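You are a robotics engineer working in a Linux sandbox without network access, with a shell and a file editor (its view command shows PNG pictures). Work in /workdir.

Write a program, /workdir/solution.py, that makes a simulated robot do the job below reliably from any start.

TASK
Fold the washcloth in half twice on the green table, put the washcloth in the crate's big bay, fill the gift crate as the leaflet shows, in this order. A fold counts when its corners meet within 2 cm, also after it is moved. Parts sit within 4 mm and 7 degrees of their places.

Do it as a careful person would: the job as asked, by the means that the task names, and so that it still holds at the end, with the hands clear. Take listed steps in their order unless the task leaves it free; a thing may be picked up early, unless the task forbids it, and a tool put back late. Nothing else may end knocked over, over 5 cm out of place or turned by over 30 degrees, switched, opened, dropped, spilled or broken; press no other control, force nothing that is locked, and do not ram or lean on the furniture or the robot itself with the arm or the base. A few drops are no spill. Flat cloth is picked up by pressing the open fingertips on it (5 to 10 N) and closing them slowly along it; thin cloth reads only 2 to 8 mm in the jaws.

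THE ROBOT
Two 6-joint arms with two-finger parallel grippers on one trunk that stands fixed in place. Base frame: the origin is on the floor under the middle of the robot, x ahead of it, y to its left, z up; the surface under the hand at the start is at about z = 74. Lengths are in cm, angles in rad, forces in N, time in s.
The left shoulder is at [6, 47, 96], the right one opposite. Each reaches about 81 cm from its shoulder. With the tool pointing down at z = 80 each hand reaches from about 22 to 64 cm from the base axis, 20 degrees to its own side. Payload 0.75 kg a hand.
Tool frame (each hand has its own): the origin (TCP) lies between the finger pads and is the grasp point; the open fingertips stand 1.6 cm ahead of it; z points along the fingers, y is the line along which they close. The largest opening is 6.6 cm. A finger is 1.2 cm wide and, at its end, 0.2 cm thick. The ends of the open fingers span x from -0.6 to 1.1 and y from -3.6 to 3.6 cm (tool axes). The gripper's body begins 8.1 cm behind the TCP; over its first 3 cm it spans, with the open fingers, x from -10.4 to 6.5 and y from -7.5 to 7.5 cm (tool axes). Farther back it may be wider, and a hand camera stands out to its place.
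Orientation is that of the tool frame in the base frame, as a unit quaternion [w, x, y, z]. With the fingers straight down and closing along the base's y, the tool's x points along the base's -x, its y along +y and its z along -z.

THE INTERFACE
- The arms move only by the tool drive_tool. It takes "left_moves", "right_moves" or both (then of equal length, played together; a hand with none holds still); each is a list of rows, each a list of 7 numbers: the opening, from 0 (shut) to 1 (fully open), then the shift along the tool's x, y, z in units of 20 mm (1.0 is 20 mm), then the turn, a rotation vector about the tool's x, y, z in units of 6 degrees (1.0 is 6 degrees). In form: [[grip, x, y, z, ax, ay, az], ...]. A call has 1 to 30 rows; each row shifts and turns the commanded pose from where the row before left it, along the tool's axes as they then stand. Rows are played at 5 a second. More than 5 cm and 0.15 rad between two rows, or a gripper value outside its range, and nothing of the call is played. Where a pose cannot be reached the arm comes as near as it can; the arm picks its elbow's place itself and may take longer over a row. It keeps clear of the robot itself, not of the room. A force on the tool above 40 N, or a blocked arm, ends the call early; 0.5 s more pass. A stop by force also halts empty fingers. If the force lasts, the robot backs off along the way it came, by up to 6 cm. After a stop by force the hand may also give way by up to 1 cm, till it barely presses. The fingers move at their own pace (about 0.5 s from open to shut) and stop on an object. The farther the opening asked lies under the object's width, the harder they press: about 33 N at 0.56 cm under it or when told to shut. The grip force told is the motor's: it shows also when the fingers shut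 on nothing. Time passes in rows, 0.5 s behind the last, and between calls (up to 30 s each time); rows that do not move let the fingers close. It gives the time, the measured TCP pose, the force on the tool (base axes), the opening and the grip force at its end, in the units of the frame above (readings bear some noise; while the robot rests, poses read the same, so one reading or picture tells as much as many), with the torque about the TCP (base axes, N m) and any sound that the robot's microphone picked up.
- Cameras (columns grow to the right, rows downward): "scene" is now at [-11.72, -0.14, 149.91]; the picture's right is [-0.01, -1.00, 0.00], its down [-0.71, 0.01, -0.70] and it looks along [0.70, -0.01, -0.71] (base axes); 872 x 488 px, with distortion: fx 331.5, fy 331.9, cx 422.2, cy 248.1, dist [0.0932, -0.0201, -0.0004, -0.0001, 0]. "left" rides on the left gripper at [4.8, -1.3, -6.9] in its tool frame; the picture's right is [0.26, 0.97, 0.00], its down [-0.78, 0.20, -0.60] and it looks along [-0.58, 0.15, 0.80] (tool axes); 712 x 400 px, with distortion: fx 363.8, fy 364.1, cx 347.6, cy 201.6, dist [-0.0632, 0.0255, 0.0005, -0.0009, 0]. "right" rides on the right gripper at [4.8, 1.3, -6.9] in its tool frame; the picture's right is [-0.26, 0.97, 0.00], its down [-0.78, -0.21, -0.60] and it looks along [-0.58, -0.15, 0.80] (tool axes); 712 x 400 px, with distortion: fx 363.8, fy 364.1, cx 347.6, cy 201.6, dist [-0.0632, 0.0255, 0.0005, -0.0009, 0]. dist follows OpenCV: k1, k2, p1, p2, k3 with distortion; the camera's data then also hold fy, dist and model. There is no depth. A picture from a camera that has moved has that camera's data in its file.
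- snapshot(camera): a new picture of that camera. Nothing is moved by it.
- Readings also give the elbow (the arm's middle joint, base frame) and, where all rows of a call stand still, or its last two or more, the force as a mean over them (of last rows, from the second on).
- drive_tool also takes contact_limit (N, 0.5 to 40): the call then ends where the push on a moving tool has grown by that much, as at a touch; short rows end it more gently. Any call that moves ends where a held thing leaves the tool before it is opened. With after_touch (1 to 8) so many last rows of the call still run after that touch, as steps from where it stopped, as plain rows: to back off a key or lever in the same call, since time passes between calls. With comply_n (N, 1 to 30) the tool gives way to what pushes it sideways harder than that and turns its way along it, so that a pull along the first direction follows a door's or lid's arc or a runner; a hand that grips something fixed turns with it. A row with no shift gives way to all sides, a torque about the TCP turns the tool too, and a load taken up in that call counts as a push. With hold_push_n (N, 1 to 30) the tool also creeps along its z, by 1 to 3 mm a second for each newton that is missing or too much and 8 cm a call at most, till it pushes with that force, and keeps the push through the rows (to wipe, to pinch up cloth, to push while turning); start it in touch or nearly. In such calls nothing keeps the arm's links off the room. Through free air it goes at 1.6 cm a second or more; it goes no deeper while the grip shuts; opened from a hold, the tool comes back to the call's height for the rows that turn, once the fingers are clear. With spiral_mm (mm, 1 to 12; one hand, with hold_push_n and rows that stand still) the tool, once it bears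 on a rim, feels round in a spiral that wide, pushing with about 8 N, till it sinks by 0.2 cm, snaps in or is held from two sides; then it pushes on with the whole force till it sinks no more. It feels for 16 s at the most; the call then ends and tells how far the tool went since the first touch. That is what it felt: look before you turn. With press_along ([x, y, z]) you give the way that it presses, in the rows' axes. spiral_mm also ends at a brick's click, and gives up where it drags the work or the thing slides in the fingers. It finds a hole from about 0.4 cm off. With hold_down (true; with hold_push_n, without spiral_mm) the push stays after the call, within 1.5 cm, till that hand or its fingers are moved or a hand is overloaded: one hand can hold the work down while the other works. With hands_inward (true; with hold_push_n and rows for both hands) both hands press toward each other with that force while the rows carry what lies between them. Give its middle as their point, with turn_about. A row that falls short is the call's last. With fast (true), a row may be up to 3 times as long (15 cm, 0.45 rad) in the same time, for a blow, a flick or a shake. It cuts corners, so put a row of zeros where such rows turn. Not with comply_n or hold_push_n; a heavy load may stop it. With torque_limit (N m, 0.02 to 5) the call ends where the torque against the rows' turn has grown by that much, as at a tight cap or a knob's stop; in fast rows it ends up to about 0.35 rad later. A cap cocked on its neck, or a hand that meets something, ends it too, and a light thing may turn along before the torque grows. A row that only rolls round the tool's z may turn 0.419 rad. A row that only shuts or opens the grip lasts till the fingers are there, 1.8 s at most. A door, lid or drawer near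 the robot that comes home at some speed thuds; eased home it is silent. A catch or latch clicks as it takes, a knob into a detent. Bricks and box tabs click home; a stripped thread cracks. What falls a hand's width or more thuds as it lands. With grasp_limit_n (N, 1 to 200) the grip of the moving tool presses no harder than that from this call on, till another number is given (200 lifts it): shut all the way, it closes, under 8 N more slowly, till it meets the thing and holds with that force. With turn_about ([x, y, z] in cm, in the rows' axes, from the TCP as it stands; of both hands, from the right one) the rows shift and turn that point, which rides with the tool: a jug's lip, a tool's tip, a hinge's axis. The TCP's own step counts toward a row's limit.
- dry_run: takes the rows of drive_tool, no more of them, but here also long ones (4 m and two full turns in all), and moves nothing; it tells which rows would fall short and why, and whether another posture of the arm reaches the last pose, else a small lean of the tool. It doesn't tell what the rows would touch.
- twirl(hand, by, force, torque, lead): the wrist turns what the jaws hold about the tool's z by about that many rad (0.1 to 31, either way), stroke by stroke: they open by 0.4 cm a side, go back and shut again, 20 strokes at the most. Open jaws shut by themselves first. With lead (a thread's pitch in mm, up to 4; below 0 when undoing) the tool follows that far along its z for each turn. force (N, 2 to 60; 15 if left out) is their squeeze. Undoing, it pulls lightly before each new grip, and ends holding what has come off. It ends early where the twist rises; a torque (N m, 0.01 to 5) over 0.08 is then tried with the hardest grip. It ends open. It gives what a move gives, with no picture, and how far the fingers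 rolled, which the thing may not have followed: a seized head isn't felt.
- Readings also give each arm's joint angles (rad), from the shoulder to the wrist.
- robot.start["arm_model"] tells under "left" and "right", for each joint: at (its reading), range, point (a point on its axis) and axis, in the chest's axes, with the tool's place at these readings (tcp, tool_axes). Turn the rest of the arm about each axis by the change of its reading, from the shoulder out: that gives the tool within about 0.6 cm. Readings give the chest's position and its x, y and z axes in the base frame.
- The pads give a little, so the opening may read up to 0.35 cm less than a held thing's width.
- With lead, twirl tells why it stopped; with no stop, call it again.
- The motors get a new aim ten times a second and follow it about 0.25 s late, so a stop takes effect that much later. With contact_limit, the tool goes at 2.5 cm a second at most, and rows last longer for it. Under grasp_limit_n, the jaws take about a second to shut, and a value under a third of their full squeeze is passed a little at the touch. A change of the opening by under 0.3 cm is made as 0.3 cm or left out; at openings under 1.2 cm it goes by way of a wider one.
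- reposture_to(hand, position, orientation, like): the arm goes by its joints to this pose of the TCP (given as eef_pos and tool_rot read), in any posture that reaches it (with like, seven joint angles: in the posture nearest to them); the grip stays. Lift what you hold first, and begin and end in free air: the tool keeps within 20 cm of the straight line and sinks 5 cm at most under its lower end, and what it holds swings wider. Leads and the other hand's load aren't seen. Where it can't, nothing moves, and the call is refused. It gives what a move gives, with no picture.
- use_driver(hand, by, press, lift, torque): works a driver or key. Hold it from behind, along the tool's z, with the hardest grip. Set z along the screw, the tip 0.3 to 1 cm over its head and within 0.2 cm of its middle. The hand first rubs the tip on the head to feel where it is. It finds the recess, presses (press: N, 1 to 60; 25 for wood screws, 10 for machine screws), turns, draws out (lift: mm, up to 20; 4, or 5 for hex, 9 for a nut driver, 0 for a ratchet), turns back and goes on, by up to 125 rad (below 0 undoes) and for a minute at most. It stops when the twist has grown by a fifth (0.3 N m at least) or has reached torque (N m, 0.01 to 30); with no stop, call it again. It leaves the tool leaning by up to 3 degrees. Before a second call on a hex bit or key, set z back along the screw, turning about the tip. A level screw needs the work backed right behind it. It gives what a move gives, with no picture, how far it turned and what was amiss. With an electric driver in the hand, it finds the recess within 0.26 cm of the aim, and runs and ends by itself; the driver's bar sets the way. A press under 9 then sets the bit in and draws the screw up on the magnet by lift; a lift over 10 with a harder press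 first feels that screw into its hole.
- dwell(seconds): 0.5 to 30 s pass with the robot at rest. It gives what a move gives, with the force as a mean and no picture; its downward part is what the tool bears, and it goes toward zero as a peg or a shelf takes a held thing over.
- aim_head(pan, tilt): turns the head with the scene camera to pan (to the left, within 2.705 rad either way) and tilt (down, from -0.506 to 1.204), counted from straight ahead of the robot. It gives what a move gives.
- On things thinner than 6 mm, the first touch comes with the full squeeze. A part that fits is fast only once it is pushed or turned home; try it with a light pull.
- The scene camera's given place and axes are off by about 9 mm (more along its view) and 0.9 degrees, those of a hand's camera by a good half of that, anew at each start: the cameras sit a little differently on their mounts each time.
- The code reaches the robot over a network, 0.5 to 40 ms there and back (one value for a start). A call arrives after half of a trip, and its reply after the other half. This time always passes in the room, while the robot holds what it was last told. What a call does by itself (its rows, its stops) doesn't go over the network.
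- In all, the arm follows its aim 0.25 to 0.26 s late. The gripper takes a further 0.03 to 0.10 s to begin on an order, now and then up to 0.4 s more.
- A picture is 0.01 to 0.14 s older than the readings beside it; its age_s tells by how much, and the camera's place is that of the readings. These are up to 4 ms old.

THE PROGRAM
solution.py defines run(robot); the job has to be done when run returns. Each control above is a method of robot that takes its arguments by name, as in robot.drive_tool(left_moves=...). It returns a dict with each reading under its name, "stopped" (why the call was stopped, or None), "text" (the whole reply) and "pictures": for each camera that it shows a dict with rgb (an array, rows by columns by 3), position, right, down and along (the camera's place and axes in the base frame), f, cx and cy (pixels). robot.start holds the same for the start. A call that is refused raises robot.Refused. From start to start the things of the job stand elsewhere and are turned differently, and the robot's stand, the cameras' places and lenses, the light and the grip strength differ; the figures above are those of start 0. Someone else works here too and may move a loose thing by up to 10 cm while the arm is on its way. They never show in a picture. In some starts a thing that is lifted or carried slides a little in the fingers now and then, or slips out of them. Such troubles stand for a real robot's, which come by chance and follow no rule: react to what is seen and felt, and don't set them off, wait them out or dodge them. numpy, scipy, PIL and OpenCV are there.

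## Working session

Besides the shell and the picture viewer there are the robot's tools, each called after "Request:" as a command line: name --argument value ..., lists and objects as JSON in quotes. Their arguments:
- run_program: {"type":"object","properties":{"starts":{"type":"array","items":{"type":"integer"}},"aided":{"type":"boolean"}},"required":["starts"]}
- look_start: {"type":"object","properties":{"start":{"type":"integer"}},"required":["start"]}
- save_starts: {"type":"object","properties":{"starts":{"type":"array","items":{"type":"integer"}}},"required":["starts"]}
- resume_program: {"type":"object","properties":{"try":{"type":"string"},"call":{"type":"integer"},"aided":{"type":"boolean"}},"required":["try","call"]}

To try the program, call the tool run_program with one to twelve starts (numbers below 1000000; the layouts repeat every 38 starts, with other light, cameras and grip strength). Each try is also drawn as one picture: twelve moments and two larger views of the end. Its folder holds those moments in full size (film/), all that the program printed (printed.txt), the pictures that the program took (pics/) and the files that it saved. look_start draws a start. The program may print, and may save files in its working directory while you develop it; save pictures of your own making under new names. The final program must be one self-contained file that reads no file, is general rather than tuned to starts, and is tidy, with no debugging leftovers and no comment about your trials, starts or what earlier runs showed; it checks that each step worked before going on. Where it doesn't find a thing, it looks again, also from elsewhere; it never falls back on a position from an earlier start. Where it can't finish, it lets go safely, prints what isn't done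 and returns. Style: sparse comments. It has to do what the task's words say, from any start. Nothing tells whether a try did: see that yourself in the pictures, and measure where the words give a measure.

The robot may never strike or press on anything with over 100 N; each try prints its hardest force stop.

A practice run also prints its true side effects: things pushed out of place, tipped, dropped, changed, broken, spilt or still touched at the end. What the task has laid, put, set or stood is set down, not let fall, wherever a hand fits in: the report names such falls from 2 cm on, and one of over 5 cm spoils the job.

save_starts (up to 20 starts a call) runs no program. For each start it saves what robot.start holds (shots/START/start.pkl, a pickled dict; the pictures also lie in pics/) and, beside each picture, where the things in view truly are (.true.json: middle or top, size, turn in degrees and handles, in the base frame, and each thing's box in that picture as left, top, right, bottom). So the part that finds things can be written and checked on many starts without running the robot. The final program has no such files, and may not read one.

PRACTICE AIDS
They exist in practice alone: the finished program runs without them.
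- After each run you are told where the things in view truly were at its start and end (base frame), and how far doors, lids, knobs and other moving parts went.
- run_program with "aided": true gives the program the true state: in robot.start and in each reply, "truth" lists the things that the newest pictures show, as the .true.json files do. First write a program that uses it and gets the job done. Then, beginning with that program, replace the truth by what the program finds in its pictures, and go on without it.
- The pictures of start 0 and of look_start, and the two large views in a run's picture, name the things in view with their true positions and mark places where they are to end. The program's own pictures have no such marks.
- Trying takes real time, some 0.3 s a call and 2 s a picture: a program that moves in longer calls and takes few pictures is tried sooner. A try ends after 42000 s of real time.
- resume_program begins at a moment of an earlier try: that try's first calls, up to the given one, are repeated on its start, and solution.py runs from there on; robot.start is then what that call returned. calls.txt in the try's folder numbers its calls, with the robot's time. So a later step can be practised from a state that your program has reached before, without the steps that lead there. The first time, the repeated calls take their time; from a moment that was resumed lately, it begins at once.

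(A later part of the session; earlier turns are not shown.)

```bash
cd /workdir && cat src/d_world.py src/e_setup.py
```

```text
from src.c_robot import *


# Where things are

def boxes_at(T, boxes):
    """Boxes that were moved and turned by quarters."""
    corners = [apply(T, np.reshape(box[:6], (3, 2)).T.astype(float)) for box in boxes]
    return [(*np.c_[P.min(0), P.max(0)].ravel(), box[6]) for P, box in zip(corners, boxes)]


CRATE = [(-10.2, 10.2, -17.1, 17.1, 0, 0.6, "wood"), (-9.6, 9.6, -3.7, -3.1, 0.6, 5.2, "wood"),
         (-10.2, -9.6, -17.1, 17.1, 0, 5.2, "wood"), (9.6, 10.2, -17.1, 17.1, 0, 5.2, "wood"),
         (-9.6, 9.6, -17.1, -16.5, 0, 5.2, "wood"), (-9.6, 9.6, 16.5, 17.1, 0, 5.2, "wood")]
RACK = [(-10.4, 10.4, -5.6, 5.6, 0, 1.4, "rack")]
PLATES = {
    "long": [(-9.5, 9.5, -0.15, 0.15, 0, 2.1, "purple")]
    + [(a, b, -0.15, 0.15, 2.1, 4.2, "purple") for a, b in ((-9.5, -3.45), (-3.05, 3.05), (3.45, 9.5))],
    "short": [(-6.3, 6.3, -0.15, 0.15, 2.2, 4.2, "purple")]
    + [(a, b, -0.15, 0.15, 0, 2.2, "purple") for a, b in ((-6.3, -0.18), (0.18, 6.3))],
    "card": [(-2.5, 2.5, -0.1, 0.1, 0, 5.6, "card")]}
SLOTS = (("long", pose((0, 4.5, 0.4))), ("short", pose((-3.2, 0, 0.4))), ("short", pose((-3.2, -4.5, 0.4))),
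         ("card", pose((7.25, -2.2, 0.4))))


def rack_shape(slots):
    return Shape(RACK + [box for kind, T in slots for box in boxes_at(T, PLATES[kind])])


JARS = {paint: Shape(tubes=[(2.5, 0, 7.05, paint), (1.28, 7.05, 9.76, paint)], step=0.3) for paint in ("orange", "blue")}
JARS |= {paint: Shape(tubes=[(2.6, 0, top, paint)], step=0.3)
         for paint, top in (("pink", 7.4), ("green", 7.4), ("white", 6.4), ("black", 6.4))}
LEAFLET = Shape([(0, 1, -21, 21, 0, 28.2, "card")], step=5)
PLAY = np.radians((0.06, 0.1, 0.1, 0.3, 0.3, 0.3))
PARTS = {"scene": slice(0, 6), "crate": slice(6, 9), "rack": slice(9, 12), "left": slice(12, 30),
         "right": slice(30, 48), "held": slice(48, 54)}


def on_plane(view, camera, uv, z):
    d = view.rays(uv) @ camera[:3, :3].T
    return camera[:3, 3] + d * ((z - camera[2, 3]) / np.minimum(d[..., 2:], -0.05))


def blobs(mask, least=30):
    """Outlines of a mask's patches, the largest first."""
    found = cv2.findContours(mask.astype(np.uint8), cv2.RETR_EXTERNAL, cv2.CHAIN_APPROX_NONE)[0]
    return [c[:, 0].astype(float) for c in sorted(found, key=cv2.contourArea, reverse=True) if cv2.contourArea(c) > least]


def rectangle(P):
    """Middle, length, width and the long side's angle of the smallest rectangle round points."""
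    middle, (a, b), angle = cv2.minAreaRect(P[:, :2].astype(np.float32))
    return vec(*middle), max(a, b), min(a, b), np.radians(angle + 90 * (b > a))


def locate_jar(view, camera, paint, spots):
    """The spot on which a jar's colour best fills its outline without spilling over, and the score."""
    tubes = JARS[paint].tubes
    spots = spots[view.shows(camera, spots + Z * (tubes[-1][2] - 0.3), paint) > 0.5]
    if not len(spots):
        return None, 0.0
    ahead = unit((spots - camera[:3, 3]) * (1, 1, 0))
    frames = np.stack([ahead, np.cross(Z, ahead), np.broadcast_to(Z, ahead.shape)], 1)
    turn = np.linspace(0, 2 * np.pi, 8, endpoint=False)
    inside = [(0.75 * r * np.cos(a), 0.75 * r * np.sin(a), z) for r, _, top, _ in tubes for a in turn
              for z in (top - 0.1, top - 1.2)]
    r, _, top, _ = tubes[-1]
    outside = [((r + 0.9) * np.cos(a), (r + 0.9) * np.sin(a), top + 0.2) for a in np.linspace(-1, 1, 5)]
    outside += [(0, s * (tubes[0][0] + 0.8), tubes[0][2] - d) for s in (-1, 1) for d in (0, 1, 2)]
    foot = [(0, s * 1.6, z) for s in (-1, 0, 1) for z in (0.8, 2, 3.2)]
    def share(P, *paints):
        return view.shows(camera, spots[:, None] + np.array(P) @ frames, *paints).mean(1)

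    score = share(inside, paint) - share(outside, paint) - 0.5 * share(foot, "table") + 0.2 * share(outside, "table")
    return spots[score.argmax()], score.max()


def table_spots(x0, x1, y0, y1, step):
    return np.stack(np.meshgrid(np.arange(x0, x1, step), np.arange(y0, y1, step), [TABLE]), -1).reshape(-1, 3)


class World:
    """A Kalman filter over the crate, the rack, a held thing and the errors of the scene camera and both arms."""

    def __init__(self, body):
        self.body = body
        arm = np.r_[0.4, 0.4, 0.4, np.radians((0.45, 0.45, 0.45, 0.8, 1, 1, 1.5, 1.5, 2.5)), PLAY]
        self.x = np.zeros(54)
        self.cov = np.diag(np.r_[0.6, 0.6, 1.0, [0.01] * 3, np.zeros(6), arm, arm, np.zeros(6)] ** 2)
        for arm in body.arms:
            arm.error = self.x[PARTS[arm.name]]
        self.shapes = {"crate": Shape(CRATE), "rack": rack_shape(SLOTS)}
        self.found, self.jars, self.packed, self.leaflet = set(), {}, {}, None
        self.front = self.right_end = self.holder = self.grip = None
        self.tones = {}

    def look(self, arm=None):
        name = arm.name if arm else "scene"
        view = View(self.body.robot.snapshot(camera=name)["pictures"][name])
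        view.arm = arm
        for other in self.body.arms:
            if other is arm:
                arm.mask_fingers(view)
            else:
                other.mask_arm(view, self.camera(view))
        tone, share = view.table_tone()
        if share > self.tones.get(name, (0, -1))[1]:
            self.tones[name] = tone, share
        view.sort_colours(self.tones[name][0])
        return view

    def hold(self, arm, shape, grip, doubt):
        """From now on a shape rides with a hand, at about the pose grip in its frame; with no hand it stands there."""
        self.drop()
        self.holder, self.grip, self.shapes["held"] = arm, grip, shape
        self.reset("held", 0, doubt)
        if arm:
            arm.load = apply(grip, shape.hull[::1 + len(shape.hull) // 120])

    def drop(self):
        if self.holder:
            self.holder.load = np.zeros((0, 3))
        self.holder = self.grip = None

    def in_hand(self, x=None):
        return self.grip @ twist((self.x if x is None else x)[PARTS["held"]])

    def solids(self, *without):
        """Everything known to stand on the table, as shapes and their poses."""
        things = {name: (self.shapes[name], self.place(name)) for name in self.found}
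        things |= {paint: (JARS[paint], pose(p)) for paint, p in self.jars.items()}
        things |= {paint: (JARS[paint], self.place("crate") @ pose(p)) for paint, p in self.packed.items()}
        if self.leaflet is not None:
            things["leaflet"] = LEAFLET, self.leaflet
        return [thing for name, thing in things.items() if name not in without]

    def clearance(self, P, radius=0.0, without=(), floor=True):
        """How near points come to things; up to 3 cm is told."""
        radius = np.broadcast_to(radius, len(P))
        least = min(3.0, (P[:, 2] - radius).min() - TABLE) if floor else 3.0
        for shape, T in self.solids(*without):
            Q = apply(inv(T), P)
            near = np.linalg.norm(Q - shape.middle, axis=1) - radius < shape.radius + least
            if near.any():
                least = min(least, (shape.distance(Q[near]) - radius[near]).min())
        return least

    def place(self, name, x=None):
        x = self.x if x is None else x
        if name == "held":
            return (self.holder.tool(error=x[PARTS[self.holder.name]]) if self.holder else pose()) @ self.in_hand(x)
        x, y, yaw = x[PARTS[name]]
        return pose((x, y, TABLE), rexp(Z * yaw))

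    def camera(self, view, x=None):
        x = self.x if x is None else x
        if view.arm:
            return view.arm.tool(error=x[PARTS[view.arm.name]]) @ view.arm.mount
        return view.told @ twist(x[PARTS["scene"]])

    def reset(self, name, value, doubt):
        part = PARTS[name]
        self.x[part] = value
        self.cov[part], self.cov[:, part] = 0, 0
        self.cov[part, part] = np.diag(vec(*doubt) ** 2)

    def age(self):
        """The play in a joint is forgotten as the joint moves."""
        for arm in self.body.arms:
            i = np.arange(len(self.x))[PARTS[arm.name]][12:]
            keep = np.exp(-arm.travel / 0.12 - arm.travel.max() / 1.0)
            self.x[i] *= keep
            self.cov[i] *= keep[:, None]
            self.cov[:, i] *= keep
            self.cov[i, i] += (1 - keep ** 2) * PLAY ** 2
            arm.travel = np.zeros(6)

    def relation(self, view, name):
        """A thing's pose in the camera as a function of the state, its slopes, and the doubt about it."""
        def seen(x):
            return inv(self.camera(view, x)) @ self.place(name, x)

        H = slopes(lambda d: seen(self.x + d), len(self.x))
        J = slopes(lambda d: twist(d) @ seen(self.x), 6)
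        noise = J @ np.diag(vec(0.03, 0.03, 0.06, 0.001, 0.001, 0.001) ** 2) @ J.T
        for _, _, top, _ in self.shapes[name].tubes[:1]:
            tilts = 0.03 * np.array([(0, top, 0, 1, 0, 0), (-top, 0, 0, 0, 1, 0)])
            noise += tilts.T @ tilts
        return seen, H, H @ self.cov @ H.T + noise

    def around(self, name):
        """All that may hide a thing or show behind it."""
        held = [(self.shapes["held"], self.place("held"))] if self.grip is not None and name != "held" else []
        return self.solids(name) + held

    def match(self, view, name):
        """A thing's pose in a picture, the information on it, the share of its edges found, and the surprise."""
        self.age()
        seen, _, cov = self.relation(view, name)
        reach = 14 if name == "held" and view.arm else 8
        M, info, share = match_shape(view, self.shapes[name], self.place(name), seen(self.x), cov, self.around(name), reach)
        miss = untwist(inv(seen(self.x)) @ M)
        return M, info, share, miss @ np.linalg.solve(cov, miss)

    def loosen(self, name, times):
        """Allows for a thing having been pushed, or having slid in the fingers."""
        if name != "held":
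            spread = np.diag((1.5, 1.5, 0.08))
        elif self.holder:
            spread = slopes(lambda d: twist(d) @ self.in_hand(), 6) * (0.6, 0.02, 0.6, 0.004, 0.1, 0.004)
        else:
            spread = np.diag((1.0, 1.0, 0, 0, 0, 0))
        self.cov[PARTS[name], PARTS[name]] += times ** 2 * spread @ spread.T

    def observe(self, view, name, least=0.55):
        """Takes in what a picture shows of the crate, the rack or the held thing. Tells whether it was found."""
        M, info, share, surprise = self.match(view, name)
        for times, enough in ((1, 0.75), (3, least if self.holder and name == "held" else 0)):
            if share >= enough and (surprise <= 40 or times > 1):
                break
            cov = self.cov.copy()
            self.loosen(name, times)
            wide = self.match(view, name)
            self.body.note("wide", times, share, surprise, wide[2:])
            if wide[2] > max(0.68 if name == "held" else least, share + (0.15 if surprise <= 40 else -0.03)):
                M, info, share, surprise = wide
            else:
                self.cov = cov
        self.body.note("observe", name, view.arm and view.arm.name, share, surprise, untwist(inv(self.relation(view, name)[0](self.x)) @ M))
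        if share < least:
            return False
        start = self.x.copy()
        for _ in range(3):
            seen, H, cov = self.relation(view, name)
            gain = self.cov @ H.T @ np.linalg.inv(cov)
            self.x[:] = start + gain @ (untwist(inv(seen(self.x)) @ M) + H @ (self.x - start))
        self.cov -= gain @ (cov - np.linalg.inv(info + np.linalg.inv(cov))) @ gain.T
        self.cov = (self.cov + self.cov.T) / 2
        return True

    def find(self, view, name):
        """Finds the crate or the rack anywhere in a picture."""
        paints, height, size, turn = {"crate": (("wood",), 3.0, (35, 24), np.pi / 2),
                                      "rack": (("wood", "purple"), 1.5, (22, 14), 0)}[name]
        mask = cv2.morphologyEx(view.mask(*paints).astype(np.uint8), cv2.MORPH_CLOSE, np.ones((3, 3)))
        mask = cv2.morphologyEx(mask, cv2.MORPH_OPEN, np.ones((5, 5)))
        before, tries = (self.x.copy(), self.cov.copy()), []
        for outline in blobs(mask, 300)[:4]:
            middle, length, width, yaw = rectangle(on_plane(view, self.camera(view), outline, TABLE + height))
            for half in (0, np.pi) if np.abs(vec(length, width) / size - 1).max() < 0.35 else ():
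                value = (*middle, (yaw + turn + half + np.pi) % (2 * np.pi) - np.pi)
                self.reset(name, value, (1.5, 1.5, 0.08))
                tries.append((self.match(view, name)[2], value))
        if tries:
            self.reset(name, max(tries)[1], (1.5, 1.5, 0.08))
            if self.observe(view, name):
                self.found.add(name)
                return True
        self.x[:], self.cov = before
        return False

    def track(self, view, name):
        """Looks for the crate or the rack where it stood, and then anywhere."""
        return name in self.found and self.observe(view, name, 0.7) or self.find(view, name)

    def find_table(self, view):
        """The green table's near edge and its right end."""
        spots = table_spots(15, 100, -95, 45, 0.5).reshape(280, 170, 3)
        green = view.shows(self.camera(view), spots, "table", "cloth") > 0.5
        self.front = spots[0, np.argmax(green[130:230].mean(0) > 0.5), 0]
        self.right_end = spots[np.argmax(green[:, 30:].mean(1) > 0.4), 0, 1]

    def find_leaflet(self, view):
        """The leaflet is a tent whose white front rises from the table."""
        camera, best = self.camera(view), 0.6
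        across = np.linspace(-20, 20, 9)
        probes = (([(0.25, y, 0.7) for y in across], "white", 0.2), ([(-0.9, y, 0) for y in across], "table", 0.25),
                  ([(0.36 * z, y, z) for y in across for z in (4, 10, 20)], "white", 0.35),
                  ([(0.36 * z, y, z) for y in (-21.8, 21.8) for z in (2, 5)], "table", 0.2))
        spots = table_spots(45, 95, -35, 40, 0.7)
        spots = spots[view.shows(camera, spots + 2 * Z + 0.7 * X, "table") < 0.5]
        for yaw in range(-30, 31, 2) if len(spots) else ():
            score = sum(weight * view.shows(camera, spots[:, None] + np.array(P) @ rz(yaw).T, paint).mean(1)
                        for P, paint, weight in probes)
            if score.max() > best:
                best, self.leaflet = score.max(), pose(spots[score.argmax()], rz(yaw) @ ry(20))

    def find_jar(self, view, paint):
        """Looks for a jar where it stood and then all over the green table, and takes note of where it stands."""
        camera, known = self.camera(view), self.jars.get(paint)
        areas = [table_spots(self.front, 100, self.right_end, 30, 0.5)]
        if known is not None:
            areas.insert(0, table_spots(known[0] - 2, known[0] + 2, known[1] - 2, known[1] + 2, 0.4))
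        for spots in areas:
            for shape, T in self.solids(*JARS):
                spots = spots[shape.distance(apply(inv(T), spots + 0.3 * Z)) > 1.5]
            if self.leaflet is not None:
                Q = apply(inv(self.leaflet), spots)
                spots = spots[(Q[:, 0] < 0) | (np.abs(Q[:, 1]) > 22)]
            spot, score = locate_jar(view, camera, paint, spots)
            self.body.note("jar", paint, spot, score)
            if score > 0.45:
                T, cov = pose(spot), np.diag(vec(0.5, 0.5, 0.1, 1e-3, 1e-3, 1e-3) ** 2)
                M, _, share = match_shape(view, JARS[paint], T, inv(camera) @ T, cov, self.solids(paint))
                self.body.note("fit", (camera @ M)[:3, 3], share)
                if share > 0.72:
                    self.jars[paint] = vec(*(camera @ M)[:2, 3], TABLE)
                    return True
        return False
from src.d_world import *


# Getting ready

PLATFORM = Shape([(-30, 18.3, -60, 60, 0, 83.1, "black")], step=50)
PARK = {name: pose((32, 50 * side, 99), DOWN) for name, side in SIDE.items()}
PANS = (-0.1, 0.3, -0.5)


def facing(yaw, lean=0.0):
    """Fingers down, camera looking toward yaw; a lean swings the fingertips that way."""
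    return rz(yaw) @ ry(-lean) @ DOWN


def tip_pose(p, R):
    return pose(p - 1.6 * R[:, 2], R)


def bearing(arm, p):
    d = vec(*p[:2]) - shoulder(arm.name)[:2]
    return np.degrees(np.arctan2(d[1], d[0]))


def vantage(arm, target, R, distance, spot=(0, -0.3)):
    """The tool's pose from which the hand's camera shows a target at a spot of its picture."""
    return pose(target - distance * R @ arm.mount[:3, :3] @ unit(vec(*spot, 1)) - R @ arm.mount[:3, 3], R)


class Setup:
    def __init__(self, robot):
        self.body = Body(robot)
        self.world = World(self.body)
        self.left, self.right = self.arms = self.body.arms
        self.pan = None

    def room(self, arm, q, width=None, without=(), floor=True):
        P, radius = arm.hull(q, width)
        return min(self.world.clearance(P, radius, without, floor), (PLATFORM.distance(P) - radius).min())

    def fits(self, arm, poses, width=None, without=(), least=0.3):
        """Tells whether an arm reaches all the poses and touches nothing there but the table."""
        return all(arm.reaches(T, 0.02) for T in poses) and all(
            self.room(arm, arm.joints(T), width, without, False) > least for T in poses)

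    def apart(self, q_left, q_right):
        (P, r), (Q, s) = self.left.hull(q_left), self.right.hull(q_right)
        thin = cKDTree(P[r == 0]).query(Q)[0] - s
        thick = np.linalg.norm(P[r > 0][:, None] - Q, axis=2) - r[r > 0][:, None] - s
        return min(thin.min(), thick.min())

    def raised(self, arm, T, height):
        """Joint angles for a pose higher up, and nearer or more upright where it has to be."""
        back = unit((shoulder(arm.name) - T[:3, 3]) * (1, 1, 0))
        up = shifted(T, Z * max(0, height - T[2, 3]))
        upright = pose(up[:3, 3], rexp(np.cross(T[:3, 2], -Z)) @ T[:3, :3])
        poses = (shifted(blend(up, upright, t), back * d) for d in range(0, 20, 2) for t in (0, 0.3, 0.6, 1))
        return arm.joints(next((U for U in poses if arm.reaches(U)), T))

    def route(self, arm, goal):
        """The lowest of a few ways to a goal that keeps clear of things."""
        here, end = arm.target(), arm.joints(goal)
        ends = [(T[:3, 3], self.room(arm, q)) for T, q in ((here, arm.aim), (goal, end))]
        ways = []
        for height in (0, 84, 89, 94, 100, 107):
            stops = [arm.aim] + [self.raised(arm, T, height) for T in (here, goal) if T[2, 3] < height - 1] + [end]
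            spare = min(self.room(arm, q) - min(
                [2.0] + [room - 0.2 + 0.15 * np.linalg.norm(arm.tool(q)[:3, 3] - p) for p, room in ends])
                for a, b in zip(stops, stops[1:]) for q in arm.swing(b, a, step=2.0))
            ways.append((spare, [q for a, b in zip(stops, stops[1:]) for q in arm.swing(b, a, step=4.0, turn=0.135)]))
            if spare >= 0:
                break
        spare, path = max(ways, key=lambda way: way[0])
        if spare < -1.0:
            raise Trouble(f"the {arm.name} arm has no free way")
        return path

    def travel(self, goals, last=None):
        """Takes hands to their goals; one of them may be held back to arrive last."""
        for _ in range(3):
            for arm in goals:
                if arm.lost:
                    self.body.anchor(arm)
            paths = {arm: arm.eased(self.route(arm, goal)) for arm, goal in goals.items()}
            if last:
                wait = max(len(path) for arm, path in paths.items() if arm is not last) + 4 - len(paths[last])
                paths[last] = [last.aim] * wait + paths[last]
            stopped = self.body.play(paths)
            if not stopped:
                return
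            if "left the tool" in stopped:
                raise Slip("something has slipped out of the fingers")
            self.body.play({arm: arm.swing(arm.aim + (0, -0.07, -0.03, 0, 0.1, 0), step=0.9) for arm in goals})
        raise Trouble(f"an arm was stopped on its way ({stopped})")

    def sweep(self, keys, step=1.5, **options):
        """Moves hands in step with each other along straight lines through their poses."""
        paths = {arm: [] for arm in keys}
        chains = {arm: [arm.target(), *poses] for arm, poses in keys.items()}
        for legs in zip(*(zip(chain, chain[1:]) for chain in chains.values())):
            moves = np.array([untwist(inv(A) @ B) for A, B in legs])
            n = int(max(np.linalg.norm(moves[:, :3], axis=1).max() / step,
                        np.linalg.norm(moves[:, 3:], axis=1).max() / 0.12)) + 1
            for arm, (A, B) in zip(keys, legs):
                paths[arm] += [arm.joints(blend(A, B, (i + 1) / n)) for i in range(n)]
        return self.body.play(paths, **options)

    def park(self, *arms):
        goals = {arm: PARK[arm.name] for arm in arms or self.arms
                 if arm.lost or not np.allclose(arm.target(), PARK[arm.name], atol=0.3)}
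        if goals:
            self.travel(goals)

    def gaze(self, pan):
        if pan != self.pan:
            self.pan = pan
            self.body.call("aim_head", pan=pan, tilt=0.85)

    def overlook(self, arm, target, yaw, distance=30):
        """A pose from which a hand's camera shows a target, or None."""
        poses = (vantage(arm, target, facing(yaw, lean), distance) for lean in range(0, 60, 5))
        return next((T for T in poses if arm.reaches(T)), None)

    def other_views(self):
        """Pictures from ever more places, for something that did not show."""
        for arm, x, y in ((self.right, 66, -45), (self.right, 64, -18), (self.right, 40, -33), (self.left, 45, 33),
                          (self.left, 58, 8)):
            T = self.overlook(arm, vec(x, y, TABLE + 3), bearing(arm, (x, y)), 36)
            if T is not None:
                self.park(*(other for other in self.arms if other is not arm))
                self.travel({arm: T})
                yield self.world.look(arm)
        self.park()
        for pan in (*PANS[1:], PANS[0]):
            self.gaze(pan)
            yield self.world.look()

    def survey(self):
        """With both hands parked, sees where everything stands now. Gives the jars that do not show."""
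        world = self.world
        self.park()
        self.gaze(PANS[0])
        view = world.look()
        lost = [name for name in ("crate", "rack") if not world.track(view, name) and name not in world.found]
        if world.front is None:
            world.find_table(view)
        if world.leaflet is None:
            world.find_leaflet(view)
        missing = [paint for paint in JARS if paint not in world.packed and not world.find_jar(view, paint)]
        for name in lost:
            if not any(world.find(view, name) for view in self.other_views()):
                raise Trouble(f"the {name} was not found")
        return missing

    def inspect(self, views):
        """Lets hands look at the crate or the rack: views gives each a name, a target and a heading."""
        goals = {arm: self.overlook(arm, target, yaw) for arm, (_, target, yaw) in views.items()}
        goals = {arm: T for arm, T in goals.items() if T is not None}
        if goals:
            self.travel(goals)
        for arm in goals:
            self.world.observe(self.world.look(arm), views[arm][0])

    def prepare(self):
        """Finds the things, and learns from several views how far the cameras and arms are off."""
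        world = self.world
        self.park()
        for arm in self.arms:
            for yaw in (25, -25, None):
                if arm.fit_mount(world.look(arm)):
                    break
                if yaw is None:
                    raise Trouble(f"the {arm.name} camera does not show the fingers")
                self.travel({arm: pose((40, 35 * arm.side, 96), facing(yaw, -15))})
        self.survey()
        crate, rack = (apply(world.place(name), 3 * Z) for name in ("crate", "rack"))
        for yaw in (0, 80, -80):
            self.inspect({self.left: ("rack", rack, -yaw), self.right: ("crate", crate, yaw)})
        self.park(self.right)
        self.inspect({self.left: ("crate", crate + 10 * Y, -70)})
        world.leaflet = None
```

```bash
cd /workdir && cat src/f_cloth.py
```

```text
from src.e_setup import *


# The washcloth

SHEET = 29.6
SKEW = 28
STRIP = np.array([(x, y, z) for y in np.linspace(-15.4, 15.4, 22) for x in np.linspace(-2, 21, 17)
                  for z in ((0.5,) if x < 14 else (1.2, 5))])


def sharp_corner(P, corner, inward):
    """Where the two edges that leave a corner of an outline meet."""
    lines = []
    for turn in (45, -45):
        d = rz(turn)[:2, :2] @ inward
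        n = vec(-d[1], d[0])
        along, off, fit = (P - corner) @ d, (P - corner) @ n, vec(0, 0)
        for within in (1.5, 0.6, 0.25):
            m = (along > 1) & (along < 6) & (np.abs(off - np.polyval(fit, along)) < np.minimum(within, 0.8 * along))
            if m.sum() < 15 or np.ptp(along[m]) < 1.5:
                return corner
            fit = np.polyfit(along[m], off[m], 1)
        lines.append((n - fit[0] * d, fit[1]))
    return corner + np.linalg.solve([line[0] for line in lines], [line[1] for line in lines])


def squared(P):
    """The frame of the smallest rectangle round an outline, its x most nearly ahead, and the outline in it."""
    middle, _, _, yaw = rectangle(P)
    T = pose((*middle, TABLE), rexp(Z * ((yaw + np.pi / 4) % (np.pi / 2) - np.pi / 4)))
    return T, apply(inv(T), P)


def ends(Q, row, within=1.2):
    """The right and the left end of an outline along one of its rows; NaN where it does not show."""
    y = Q[np.abs(Q[:, 0] - row) < within, 1]
    return [np.median(y[m]) if m.sum() > 3 else np.nan for m in (y < y.min(initial=99) + 0.8, y > y.max(initial=-99) - 0.8)]


def edge_pose(T, row, y, height, roll, lean):
    """Fingertips at a place of the frame T, closing along its y; a roll swings them that way."""
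    return T @ tip_pose(vec(row, y, height), rx(roll) @ facing(0, lean))


def edge_pinch(T, row, edge, lean, opening, bunch, heights, rolls):
    """Poses for a pinch in which one finger pins the cloth while the other pushes its edge up against it."""
    return [edge_pose(T, row, edge - 0.55 + (opening + k * (opening - bunch)) / 2, np.interp(k, (0, 1), heights),
                      np.interp(k, (0, 1), rolls), lean) for k in np.linspace(0, 1, 11)]


def crease_pinch(T, row, edge, lean):
    return edge_pinch(T, row, edge, lean, 6.5, 1.6, (0.6, 0.8), (8, 12))


def fold_way(T, row, right, middle, lean):
    """Poses that carry the strip's right end from above its middle over to the left end."""
    stop = 2 * middle - right - 4.95
    return [edge_pose(T, row + 0.3, y, height, roll, lean)
            for y, height, roll in ((middle - 6, 9, 10), (middle, 9, 18), (stop - 3, 6, 27), (stop, 2.6, 30))]


def followed(before, after):
    """How the left end of an outline has moved."""
    after = after[after[:, 1] > after[:, 1].max() - 9]
    M, tree = pose(Y * (after[:, 1].max() - before[:, 1].max())), cKDTree(before)
    for _ in range(40):
        gap, nearest = tree.query(apply(inv(M), after))
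        near = gap <= np.percentile(gap, 90)
        P, Q = before[nearest[near]], after[near]
        C = (P - P.mean(0)).T @ (Q - Q.mean(0))
        R = rexp(Z * np.arctan2(C[0, 1] - C[1, 0], C[0, 0] + C[1, 1]))
        M = pose(Q.mean(0) - R @ P.mean(0), R)
    return M


def drape_way(arm, T, half, lean):
    """Poses that lay the hanging cloth down toward the robot; a flat descent keeps its edges from tucking in."""
    return [T @ tip_pose(vec(x, arm.side * half, height), ry(-tilt) @ facing(-90 * arm.side, lean))
            for x, height, tilt in ((18, 14.8, 15), (9.6, 11.8, 25), (0, 1.2, 30))]


class Folding(Setup):
    def outline(self, height, bare=False):
        """The cloth's outline in the scene camera's picture; with bare, only where the table shows beside it."""
        view = self.world.look()
        mask = cv2.morphologyEx(view.mask("cloth").astype(np.uint8), cv2.MORPH_OPEN, np.ones((3, 3)))
        if mask.sum() < 300:
            return np.zeros((0, 3))
        warm = view.img[..., 0] + view.img[..., 1] - 2 * view.img[..., 2]
        level = (np.median(warm[mask > 0]) + np.median(warm[view.mask("table")])) / 2
        warm = np.where(cv2.dilate(mask, np.ones((5, 5))) > 0, warm, 0)
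        warm = np.where(cv2.morphologyEx(mask, cv2.MORPH_CLOSE, np.ones((7, 7))) > 0, np.maximum(warm, level + 20), warm)
        uv = (blobs(cv2.resize(warm.astype(np.float32), None, fx=3, fy=3) > level, 0)[0] - 1) / 3
        if bare:
            uv = uv[view.sample(uv, cv2.blur(view.mask("table").astype(np.float32), (7, 7))) > 0.2]
        return on_plane(view, self.world.camera(view), uv, TABLE + height)

    def pinch(self, poses, outline, opening, bunch, push, least):
        """Presses the open fingertips on the cloth, closes them along it and lifts. Tells whether all hands hold."""
        body = self.body
        above = {arm: shifted(T[0], 3.2 * Z) for arm, T in poses.items()}
        for arm in poses:
            arm.opening = opening
        self.travel(above)
        body.settle(above, 0.2)
        now = self.outline(outline[0, 2] - TABLE, bare=True)
        if len(now) < 50 or np.median(cKDTree(outline).query(now)[0]) > 0.5:
            return False
        stopped = self.sweep({arm: T[:1] for arm, T in poses.items()}, 0.8)
        stopped = stopped or body.play({arm: [arm.aim] * 4 for arm in poses}, hold_push_n=push)
        stopped = stopped or body.play({arm: [arm.joints(U) for U in T[1:] + T[-1:]] for arm, T in poses.items()},
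                                       {arm: [*np.linspace(opening, bunch, 11)[1:], 0] for arm in poses},
                                       hold_push_n=push)
        body.note("pinch", stopped, [(untwist(inv(T[-1]) @ arm.tool())[:3], arm.width) for arm, T in poses.items()])
        if stopped or min(arm.width for arm in poses) < least:
            body.play({arm: [arm.aim] * 2 for arm in poses}, {arm: [opening] for arm in poses})
        stopped = self.sweep({arm: [shifted(T[-1], 3.5 * Z)] for arm, T in poses.items()}, 1.2) or stopped
        for arm in poses:
            body.anchor(arm)
        body.note("lifted", stopped, [arm.width for arm in poses])
        return not stopped and all(least <= arm.width < bunch + 1 for arm in poses)

    def strip_places(self):
        """Frames in which the cloth can be laid down as a strip and folded again, the roomiest first."""
        world, places = self.world, []
        crate = world.place("crate")
        finger = np.array([(x, -18.7, 0) for x in (6, 10.5)])
        for yaw in range(-20, 21, 5):
            for x in np.arange(27.5, 44, 1.5):
                for y in crate[1, 3] + np.arange(33, 41, 0.4):
                    T = pose((x, y, TABLE), rz(yaw))
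                    P = apply(T, STRIP)
                    if P[:, 0].min() > world.front + 1:
                        room = min(1.2, world.clearance(P, floor=False) + 0.3,
                                   apply(inv(crate) @ T, finger)[:, 1].min() - 17.0)
                        places.append((room - 0.015 * abs(yaw) - 0.03 * x - 0.02 * y, room, T))
        for _, room, T in sorted(places, key=lambda place: -place[0]):
            if room > -0.5 and self.second_plan(T, 6.8, -15.4, 0) is not None:
                yield T

    def second_plan(self, T, row, right, middle):
        """The pinch for the second fold, its lean, and the frame to which the strip is drawn to be within reach."""
        arm = self.right
        for least, lean in ((least, lean) for least in (0.2, -0.2) for lean in (5, 15, 25)):
            pinch = edge_pinch(T, row, right, lean, 5.4, 0.9, (0.3, 0.4), (4, 8))
            for pull in np.arange(0, 13, 1.5) if self.fits(arm, pinch[:1], 5.4, least=least) else ():
                U = T @ pose(-pull * Y)
                way = fold_way(U, row, right, middle, lean)
                if self.fits(arm, [*way, shifted(way[-1], 5 * T[:3, 1])], 1) and self.fits(
                        arm, crease_pinch(U, row, middle + 1.5, max(lean, 12))[::10], 6.5):
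                    return pinch, lean, U
        return None

    def drape_plan(self, T, corners):
        """For both hands: poses that pinch the cloth on its middle line, and those that lay it down."""
        pinches = {}
        for arm, (near, far) in ((self.left, corners[[0, 3]]), (self.right, corners[[1, 2]])):
            pinches[arm] = []
            for least, inset, lean in product((0.5, 0.1), (3.5, 4.5, 5.5), range(5, 30, 4)):
                p = vec(*(near + far) / 2 - (0.1, arm.side * inset), 0.25 + 0.88 * np.sin(np.radians(lean - 5)))
                pinch = [T @ tip_pose(p, facing(-90 * arm.side - SKEW * max(0, 1 - k / 9), lean)) for k in range(11)]
                if self.fits(arm, [pinch[0], pinch[-1]], 5, least=least) and arm.reaches(shifted(pinch[-1], 10 * Z)):
                    pinches[arm].append((pinch, SHEET / 2 - inset, lean))
        for strip in self.strip_places() if all(pinches.values()) else ():
            plan = {}
            for arm in self.arms:
                for pinch, half, lean in pinches[arm][:12]:
                    way = drape_way(arm, strip, half, lean)
                    if self.fits(arm, way, 1):
                        plan[arm] = pinch, [shifted(pinch[-1], 10 * Z), *way]
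                        break
            if len(plan) == 2:
                return plan
        raise Trouble("there is no room to fold the washcloth")

    def fold_first(self, outline):
        """Lifts the cloth by its middle line, so that the halves hang together, and lays it down.
        The fingers start askew: that shifts the halves by what the outer one loses in the second fold."""
        T, Q = squared(outline)
        Q = Q[:, :2]
        corners = np.array([sharp_corner(Q, Q[np.argmax(Q @ d)], -unit(vec(*d)))
                            for d in ((-1, 1), (-1, -1), (1, -1), (1, 1))])
        plan = self.drape_plan(T, corners)
        if self.pinch({arm: plan[arm][0] for arm in plan}, outline, 5.0, 0, 9, 0.15):
            if not self.sweep({arm: plan[arm][1][:2] for arm in plan}, 2.0):
                self.sweep({arm: plan[arm][1][2:] for arm in plan})
        self.body.play({arm: [arm.aim] * 3 + arm.line(shifted(arm.target(), 4 * Z), step=1.5) for arm in plan},
                       {arm: [1, 1.8] for arm in plan})

    def fold_second(self, outline):
        """Carries the strip's right end over until the crease lies on the strip's middle."""
        arm = self.right
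        T, Q = squared(outline)
        row = Q[:, 0].max() - 6.7
        (right, _), (_, left), middle = ends(Q, row), ends(Q, row - 3, 2.5), np.mean(ends(Q, row + 4))
        plan = self.second_plan(T, row, right, middle)
        if plan is None:
            raise Trouble("there is no room for the second fold")
        pinch, lean, drawn = plan
        if self.pinch({arm: pinch}, outline, 5.4, 0.9, 7, 0.53) and not self.sweep(
                {arm: fold_way(drawn, row, right, middle, lean)[:1]}):
            T = T @ followed(Q, apply(inv(T), self.outline(outline[0, 2] - TABLE, bare=True)))
            self.body.note("drawn", untwist(inv(drawn) @ T), row, right, middle, left)
            stopped = self.sweep({arm: fold_way(T, row, right, middle, lean)[1:]})
            for _ in range(0 if stopped else 2):
                Q = apply(inv(T), self.outline(1.2, bare=True))
                crease, end = ends(Q[Q[:, 1] < middle + 4], row + 0.5, 2)[0], ends(Q, row - 3, 2.5)[1]
                short = 2 * (middle + np.nan_to_num(end - left) - crease)
                self.body.note("crease", crease, middle, end - left, short)
                goal = shifted(arm.target(), min(short, 2.5) * T[:3, 1])
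                if not short > 0.6 or not arm.reaches(goal @ pose((0, 2.2, 0))):
                    break
                self.sweep({arm: [goal]}, 0.6)
        self.release(arm, 5.0, 1)

    def release(self, arm, opening, side):
        """Opens while the finger that lies on the cloth stays where it is, and draws back."""
        T, widths = arm.target(), np.linspace(min(arm.width, opening), opening, 5)
        path = [arm.joints(T @ pose(Y * side * (width - widths[0]) / 2)) for width in widths[1:]]
        path += arm.line(arm.tool(path[-1]) @ pose(-7 * Z), start=path[-1])
        self.body.play({arm: path}, {arm: widths[1:]})

    def stow(self, outline):
        """Takes the folded cloth by its last crease and draws it over the crate's rim into the big bay,
        just so far that its loose edges slide down the wall, which squares them."""
        arm, world = self.right, self.world
        T, Q = squared(outline)

        def way(lean, x=1.3, end=5.5):
            return [edge_pose(world.place("crate"), x, y, height, roll, lean) for y, height, roll in
                    ((22, 7.3, 10), (14.1, 7.3, 5), (8.5, 4.3, 5), (end, 1.9, 8))]

        for lean in (5, 12, 19, 26):
            pinch = crease_pinch(T, 0, ends(Q, 0)[0], lean)
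            if self.fits(arm, [pinch[0], pinch[-1], shifted(pinch[-1], 3.5 * Z)], 6.5) and self.fits(arm, way(lean), 1.5):
                break
        else:
            raise Trouble("the folded washcloth is out of reach")
        if self.pinch({arm: pinch}, outline, 6.5, 1.6, 7, 0.7) and not self.sweep({arm: way(lean)[:1]}):
            world.track(world.look(), "crate")
            Q = apply(inv(world.place("crate")), self.outline(1.3))
            x, y, _ = max(Q[Q[:, 1] > 26], key=lambda p: p[0] + p[1], default=(8.6, 28.5, 0))
            self.body.note("trailing", x, y)
            self.sweep({arm: way(lean, np.clip(10.2 - x, 0.8, 2.3), np.interp(y, (27.8, 29.1), (6.3, 4.3)))[1:]})
        self.release(arm, 6.4, -1)

    def smooth(self):
        """Strokes the upper layers of the stowed cloth toward the bay's corner."""
        arm, crate = self.right, self.world.place("crate")
        above, *stroke = (crate @ tip_pose(vec(*p), facing(45)) for p in
                          ((4.6, 9.7, 6), (4.6, 9.7, 1.9), (5.9, 12.4, 1.9), (5.9, 12.4, 6)))
        arm.opening = 0
        self.travel({arm: above})
        self.body.go(arm, *stroke, step=0.6)
        arm.opening = OPEN

    def pack_cloth(self):
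        """Does to the cloth whatever its shape shows to be next."""
        folds = 0
        for _ in range(10):
            self.survey()
            for pan in PANS:
                self.gaze(pan)
                outline = self.outline((0.3, 0.8, 1.3)[folds])
                if len(outline):
                    break
            else:
                raise Trouble("the washcloth was not found")
            T, Q = squared(outline)
            size = np.ptp(Q[:, :2], axis=0)
            self.body.note("cloth", T[:2, 3], size)
            if folds == 2 and (np.abs(apply(inv(self.world.place("crate")), T[:3, 3])[:2] - (0, 6.7)) < 4).all():
                return self.smooth()
            halved = size < 0.65 * SHEET
            folds = int(halved.sum())
            if (size < np.where(halved, 0.42, 0.85) * SHEET).any() or (halved[1] and not halved[0]):
                raise Trouble("the washcloth lies crumpled")
            (self.fold_first, self.fold_second, self.stow)[folds](outline)
        raise Trouble("the washcloth could not be picked up")
```

```bash
cd /workdir && cat src/g_plates.py src/i_job.py full.py kit.py spy.py res.sh m25.py lg.sh
```

```text
from src.f_cloth import *


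# The dividers and the card

GRIPS = {kind: [pose((x, 0, z), facing(180, lean)) for x, z, lean in grips] for kind, grips in (
    ("long", ((-7.9, 3.5, -40), (0.9, 3.9, 12))), ("short", ((-5.0, 3.5, -40), (3.3, 3.9, 12))),
    ("card", ((-2.2, 3.3, -45), (1.6, 5.4, 20))))}
SEATS = (pose((0, -10.1, 0.6), rz(180)), pose((3.25, -10.1, 0.6), rz(-90)), pose((-3.25, -10.1, 0.6), rz(-90)),
         pose((-10.35, 6.03, 1.2), rz(-90)))
SHAPES = {kind: Shape(boxes, step=0.25) for kind, boxes in PLATES.items()}
CLAMPED = (0.2, 0.05, 0.25, 0.008, 0.02, 0.008)
SEATED = (0.15, 0.1, 0.3, 0.01, 0.02, 0.005)


def clamped(grip):
    """A plate's pose in the hand once the pads have squared it."""
    R = rexp(np.cross(grip[:3, 1], Y * np.sign(grip[1, 1]))) @ grip[:3, :3]
    return pose(grip[:3, 3] * (1, 0, 1), R)


def entry(kind):
    """Poses of a plate relative to its seat: one corner goes in first and bears on that end of the slot."""
    if kind == "card":
        steps = ((-0.25, -0.4, 4.8, 12), (-0.25, -0.4, 3.25, 12), (-0.25, 0.2, 3.25, 12), (-0.25, 0.2, 2.2, 12),
                 (0.1, 0.2, 2.1, 12), (0.2, 0.2, 2.1, 0), (0, 0.08, 1.6, 0), (0, 0.03, 0.45, 0))
    else:
        tilt = 6 if kind == "long" else 9
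        steps = ((-0.25, 0, 5.8, tilt), (-0.25, 0, 3.9, tilt), (0.15, 0, 3.8, tilt), (0.22, 0, 3.8, 0), (0, 0, 3.3, 0),
                 (0, 0, -0.1, 0))
    half = PLATES[kind][0][1]
    return [pose((half + x, y, z), ry(tilt)) @ pose(-half * X) for x, y, z, tilt in steps]


class Fitting(Folding):
    def holds_plate(self, arm, kind):
        return -0.17 < arm.width - 2 * PLATES[kind][0][3] < 0.15

    def draw_plate(self, index):
        """The left hand takes a plate out of the rack by one end, leaving room for the right hand."""
        body, world, arm = self.body, self.world, self.left
        kind, slot = SLOTS[index]
        for _ in range(4):
            grips = [slot @ pose(R=rz(yaw)) @ GRIPS[kind][0] for yaw in (0, 180)]
            world.shapes["rack"] = rack_shape(SLOTS[index + 1:])
            grips = [G for least in (0.5, 0.1) for G in grips for T in [world.place("rack") @ G]
                     if self.fits(arm, [T, T @ pose(-6 * Z), shifted(T, 3 * Z)], 2.4, least=least)]
            world.shapes["rack"] = rack_shape(SLOTS[index:])
            if not grips:
                raise Trouble("the rack is out of reach")
            arm.opening, planned = 4.5, world.place("rack") @ grips[0]
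            self.travel({arm: planned @ pose(-6 * Z)})
            if not world.observe(world.look(arm), "rack"):
                self.survey()
            elif np.linalg.norm((world.place("rack") @ grips[0] - planned)[:3, 3]) < 1:
                break
        else:
            raise Trouble("the rack does not stay in sight")
        T, arm.opening = world.place("rack") @ grips[0], 2.2
        body.go(arm, T @ pose(-3 * Z), T, step=1.0)
        body.settle({arm: T}, 0.15, 2)
        body.grip(arm, 0, 3)
        body.note("left grip", untwist(inv(T) @ arm.tool()), arm.width)
        world.hold(arm, SHAPES[kind], clamped(inv(arm.tool()) @ T @ inv(GRIPS[kind][0])), CLAMPED)
        world.shapes["rack"] = rack_shape(SLOTS[index + 1:])
        out = arm.line(shifted(T, 1.5 * Z), step=0.5)
        if self.holds_plate(arm, kind):
            body.play({arm: out + arm.line(shifted(T, 5 * Z), start=out[-1], step=2.0)})
        body.note("drawn", arm.width, self.truth())
        return self.holds_plate(arm, kind)

    def hand_over(self, kind):
        body, world, left, right = self.body, self.world, self.left, self.right
        grip = GRIPS[kind][1]
        meeting = pose((34, 0, 80), rz(-90)) @ pose(-grip[0, 3] * X)
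        for _ in range(3):
            right.opening = 4.5
            self.travel({left: meeting @ inv(world.in_hand()), right: meeting @ grip @ pose(-6 * Z)}, last=right)
            if not any([world.observe(world.look(arm), "held", 0.45) for arm in (None, right)]):
                return False
            if self.plate_off(meeting) > 1.5:
                continue
            T, right.opening = world.place("held") @ grip, 2.2
            stopped = body.go(right, T @ pose(-3 * Z), T, step=1.0)
            if not stopped:
                body.settle({right: T}, 0.15, 2)
                body.grip(right, 0, 3)
            body.note("right grip", stopped, untwist(inv(T) @ right.tool()), right.width, self.truth())
            if self.holds_plate(right, kind):
                world.hold(right, SHAPES[kind], clamped(inv(right.tool()) @ world.place("held")), CLAMPED)
                self.back_off(left, 2.4)
                return True
            self.back_off(right, 2.4)
        return False

    def back_off(self, arm, opening):
        away = arm.line(arm.target() @ pose(-7 * Z), step=1.8)
        self.body.play({arm: [arm.aim] * 2 + away}, {arm: [opening]})

    def plate_off(self, T):
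        """How far the held or standing plate is from a pose, at the worst of its points."""
        P = self.world.shapes["held"].P
        return np.linalg.norm(apply(inv(T) @ self.world.place("held"), P) - P, axis=1).max()

    def watch(self, *views):
        """Takes in what pictures show of the crate and the plate. Tells whether both were found."""
        found = [[self.world.observe(view, name, 0.45) for name in ("crate", "held")] for view in views]
        return np.any(found, 0).all()

    def insert(self, kind, seat):
        """Lowers the held plate into its slot. Tells whether it is in."""
        body, world, arm = self.body, self.world, self.right

        def poses():
            return [world.place("crate") @ seat @ T @ inv(world.in_hand()) for T in entry(kind)]

        for attempt in range(5):
            above = shifted(poses()[0], 1.0 * Z)
            self.travel({arm: above, self.left: PARK["left"]})
            view = world.look()
            if not self.holds_plate(arm, kind):
                return False
            if not self.watch(view, world.look(arm)):
                world.track(view, "crate")
                continue
            body.note("hover", self.truth())
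            way = poses()
            if np.linalg.norm((way[0] - above)[:3, 3]) > 2.5:
                continue
            body.go(arm, way[0], step=0.5)
            body.settle({arm: way[0]}, 0.1)
            stopped = body.play({arm: arm.line(*way[1:-1], step=0.35, turn=0.03)})
            if not stopped:
                body.settle({arm: way[-2]}, 0.15, 2)
            body.note("entry", stopped, untwist(inv(way[-2]) @ arm.tool()), arm.force)
            stopped = stopped or body.play({arm: arm.line(way[-1], step=0.4)}, contact_limit=18)
            found = self.watch(world.look(), world.look(arm))
            off = self.plate_off(world.place("crate") @ seat)
            body.note("seat", stopped, found, untwist(inv(way[-1]) @ arm.tool()), arm.force, off, self.truth())
            if off < 0.9 and (found or attempt > 1):
                return True
            body.go(arm, shifted(arm.target(), (above[2, 3] - arm.target()[2, 3]) * Z), step=0.7)
        raise Trouble(f"the {kind} plate does not go in")

    def stands_in(self, kind, T, *arms):
        """Tells whether the cameras show a plate standing free at a pose."""
        self.world.hold(None, SHAPES[kind], T, SEATED)
        seen = any(self.world.observe(self.world.look(arm), "held", 0.45) for arm in arms)
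        self.body.note("stands", seen, self.plate_off(T), self.truth())
        return seen and self.plate_off(T) < 0.6

    def pack_plate(self, index):
        world = self.world
        (kind, slot), seat = SLOTS[index], SEATS[index]
        for _ in range(4):
            try:
                inserted = self.draw_plate(index) and self.hand_over(kind) and self.insert(kind, seat)
            except Slip:
                inserted = False
            if not inserted and world.holder and self.holds_plate(world.holder, kind):
                raise Trouble(f"the {kind} plate does not show in the hand")
            arm = world.holder
            world.drop()
            self.back_off(arm, 1.4)
            if arm is self.right and self.stands_in(kind, world.place("crate") @ seat, arm, None):
                world.drop()
                world.shapes["crate"] = Shape(world.shapes["crate"].boxes + boxes_at(seat, PLATES[kind]))
                return
            self.park()
            if not self.stands_in(kind, world.place("rack") @ slot, None):
                raise Trouble(f"the {kind} plate has fallen")
            world.drop()
        raise Trouble(f"the {kind} plate could not be taken from the rack")
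from src.h_jars import *


# The job

class Job(Packing):
    def steps(self):
        plates = [(name, self.pack_plate, index) for index, name in enumerate(
            ("the long divider", "the first short divider", "the second short divider", "the gift card"))]
        jars = [(f"the {paint} jar", self.pack_jar, paint) for paint in JARS]
        return [("finding things", self.prepare), ("the washcloth", self.pack_cloth), *plates[:3], *jars, plates[3],
                ("clearing the hands", self.park)]

    def let_go(self):
        """Lowers whatever a hand holds until it rests, opens the hand and parks it."""
        for arm in self.arms:
            try:
                if arm.opening == 0 and arm.width > 0.04:
                    T = arm.target()
                    self.body.play({arm: arm.line(shifted(T, (TABLE + 1.6 - T[2, 3]) * Z), step=0.5)}, contact_limit=12)
                self.world.drop()
                self.body.grip(arm, min(OPEN, arm.width + 1.2))
                self.body.go(arm, arm.target() @ pose(-6 * Z), step=1.5)
                self.park(arm)
            except (Trouble, self.body.robot.Refused):
                continue


def run(robot):
    job = Job(robot)
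    steps = job.steps()
    for done, (_, step, *arguments) in enumerate(steps):
        try:
            step(*arguments)
        except (Trouble, robot.Refused) as trouble:
            job.let_go()
            print(f"Stopped: {trouble}. Not done: {', '.join(name for name, *_ in steps[done:])}.")
            return
Setup.fresh=False
def tc(job,tag):
    t=job.body.robot.truth.get('washcloth',[{}])[0]; C=np.array(t.get('own_corners',np.zeros((4,3))))
    D=C[:,None]-C; note('CORNERS',tag,C.ravel(),'xy',np.linalg.norm(D[...,:2],axis=2)[np.triu_indices(4,1)],'3d',np.linalg.norm(D,axis=2).max())
def traced(job):
    for name in ('fold_first','fold_second','stow'):
        def wrap(f,name=name):
            def g(*a):
                tc(job,'before '+name); checkpoint(job,'pre_'+name); f(*a)
            return g
        setattr(job,name,wrap(getattr(job,name)))
def do_steps(job,first=0,skip=(),last=99):
    traced(job)
    for k,(name,step,*a) in enumerate(job.steps()):
        if k<first or k in skip or k>last: continue
        try: step(*a)
        except (Trouble,job.body.robot.Refused) as e:
            note('TROUBLE',name,e); print('TROUBLE',name,e); checkpoint(job,f'trouble{k}'); job.let_go()
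            if k in (0,2,3,4): return
        if k==1: tc(job,'end')
        note('DONE',name,job.body.robot.last['time']); checkpoint(job,f's{k}')
KIND={'long':'long divider','short':'short divider','card':'gift card'}
def truth_of(job):
    """held thing relative to the crate: truth minus estimate"""
    tr=job.body.robot.truth; w=job.world
    if not tr or w.grip is None: return ''
    if job.fresh: w.look()
    S=w.shapes['held']; P=inv(w.place('crate'))@w.place('held'); e=apply(P,S.middle)
    b=tr["crate's big bay"][0]; R=rz(b['yaw']+90); c=np.array(b['top'])-R@(0,6.7,.6)
    t=min((t for n in (*KIND.values(),*NAMES) for t in tr.get(n,[])),key=lambda t:np.linalg.norm(t['centre']-c-e))
    return 'true',(t['centre']-c)@R,'est',e,'yaw',t['yaw'],round(float(np.degrees(np.arctan2(P[1,0],P[0,0]))),1),'tilt',t.get('tilt'),round(float(np.degrees(np.arccos(min(1,P[2,2])))),1),'crate',c[:2]
NAMES=('bath oil bottle','bath foam bottle','bath salt jar','body scrub jar','body butter jar','clay mask jar')
Setup.truth=truth_of; Setup.fresh=True
import pickle, time, traceback, os
np.set_printoptions(precision=2, suppress=True, linewidth=220)
LOG = open('log.txt', 'w'); TIMES = open('times.txt', 'w')
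def fmt(w):
    if isinstance(w, (float, np.floating)): return f'{w:.2f}'
    if isinstance(w, np.ndarray): return np.array2string(w, precision=2).replace('\n', '')
    if isinstance(w, (list, tuple)): return '(' + ' '.join(map(fmt, w)) + ')'
    return str(w)
class Spy:
    def __init__(s, robot): s.r, s.start, s.Refused, s.n, s.last, s.truth = robot, robot.start, robot.Refused, 0, robot.start, {}; s.keep(robot.start)
    def keep(s, r):
        t = r.get('truth')
        if t:
            new = {}
            for x in (t['things'] if isinstance(t, dict) else t): new.setdefault(x['name'], []).append(x)
            s.truth.update(new)
    def __getattr__(s, name):
        def f(**k):
            s.n += 1; t0 = time.time()
            try: r = getattr(s.r, name)(**k)
            except s.Refused as e:
                note('REFUSED', name, e); raise
            s.keep(r); TIMES.write(f"{s.n} {name} {r.get('time', 0):.1f} {time.time() - t0:.1f} {time.time() % 1e4:.0f}\n"); TIMES.flush()
            if 'time' in r: s.last = r
            if r.get('stopped'): note('STOPPED', name, r['stopped'])
            return r
        return f
SPY = [None]
def note(*w):
    LOG.write(f'{SPY[0].n:03d} ' + ' '.join(map(fmt, w)) + '\n'); LOG.flush()
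Body.note = lambda self, *w: note(*w)
def checkpoint(job, tag):
    r = job.body.robot; job.body.robot = None
    pickle.dump(job.__dict__, open(f'cp_{tag}.pkl', 'wb')) if False else pickle.dump(dump(job), open(f'cp_{tag}.pkl', 'wb'))
    job.body.robot = r; note('CHECKPOINT', tag, 'call', r.n)
def dump(job):
    import copy
    plain = lambda o: {k: v for k, v in o.__dict__.items() if is_plain(v)}
    return dict(job=plain(job), world=plain(job.world), body=plain(job.body), arms=[plain(a) for a in job.arms], holder=job.world.holder and job.world.holder.name, shapes={k:(v.boxes,v.tubes,v.step) for k,v in job.world.shapes.items()})
def is_plain(v):
    if isinstance(v, dict): return all(is_plain(k) and is_plain(x) for k, x in v.items())
    if isinstance(v, (list, tuple, set)): return all(map(is_plain, v))
    return v is None or isinstance(v, (np.ndarray, np.generic, str, int, float, bool))
def restore(job, path, call):
    d = pickle.loads(path); d['body'].pop('robot', None)
    if len(d['world']['x'])==48: d['world']['x']=np.r_[d['world']['x'],np.zeros(6)]; d['world']['cov']=np.pad(d['world']['cov'],(0,6)); d['world']['tones']=d['body'].pop('tones')
    for k,v in d.get('shapes',{}).items(): job.world.shapes[k]=Shape(*v)
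    job.__dict__.update(d['job']); job.world.__dict__.update(d['world']); job.body.__dict__.update(d['body'])
    for a, x in zip(job.arms, d['arms']):
        a.__dict__.update(x); a.error = job.world.x[PARTS[a.name]]
    job.world.holder=getattr(job,d['holder']) if d.get('holder') else None
    job.body.robot.n = call
def guarded(f):
    def run(robot):
        SPY[0] = Spy(robot)
        try: f(SPY[0])
        except Exception:
            LOG.write(traceback.format_exc()); LOG.flush(); print(traceback.format_exc()[-300:])
    return run
#!/bin/bash
# res.sh RUN tag : embeds a checkpoint in tmp/res.py
python3 - $1 $2 <<'PY'
import sys,glob,base64,re
d=sorted(glob.glob('runs/'+sys.argv[1]+'*'))[0]
n=re.findall(r'CHECKPOINT '+sys.argv[2]+r' call (\d+)',open(d+'/log.txt').read())[-1]
b=base64.b64encode(open(f'{d}/cp_{sys.argv[2]}.pkl','rb').read()).decode()
open('tmp/res.py','w').write(f'''BLOB = "{b}"
def resumed(robot, cls):
    import base64
    job = cls.__new__(cls); keep = robot.start
    if 'left_joint angles' not in keep: robot.start = robot.dwell(seconds=0.5)
    job.__init__(robot); restore(job, base64.b64decode(BLOB), {n} + robot.n)
    return job
''')
print('resume',d,'call',n)
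PY
@guarded
def run(robot):
    do_steps(Job(robot))
#!/bin/bash
# lg.sh RUN [pattern]: short view of logs
for f in runs/$1*/log.txt; do echo "== $f"; grep -E "${2:-TROUBLE|STOPPED|REFUSED|CORNERS|DONE|wide|placed|seated|Error|line [0-9]}" $f | cut -c1-${3:-170}; done
```

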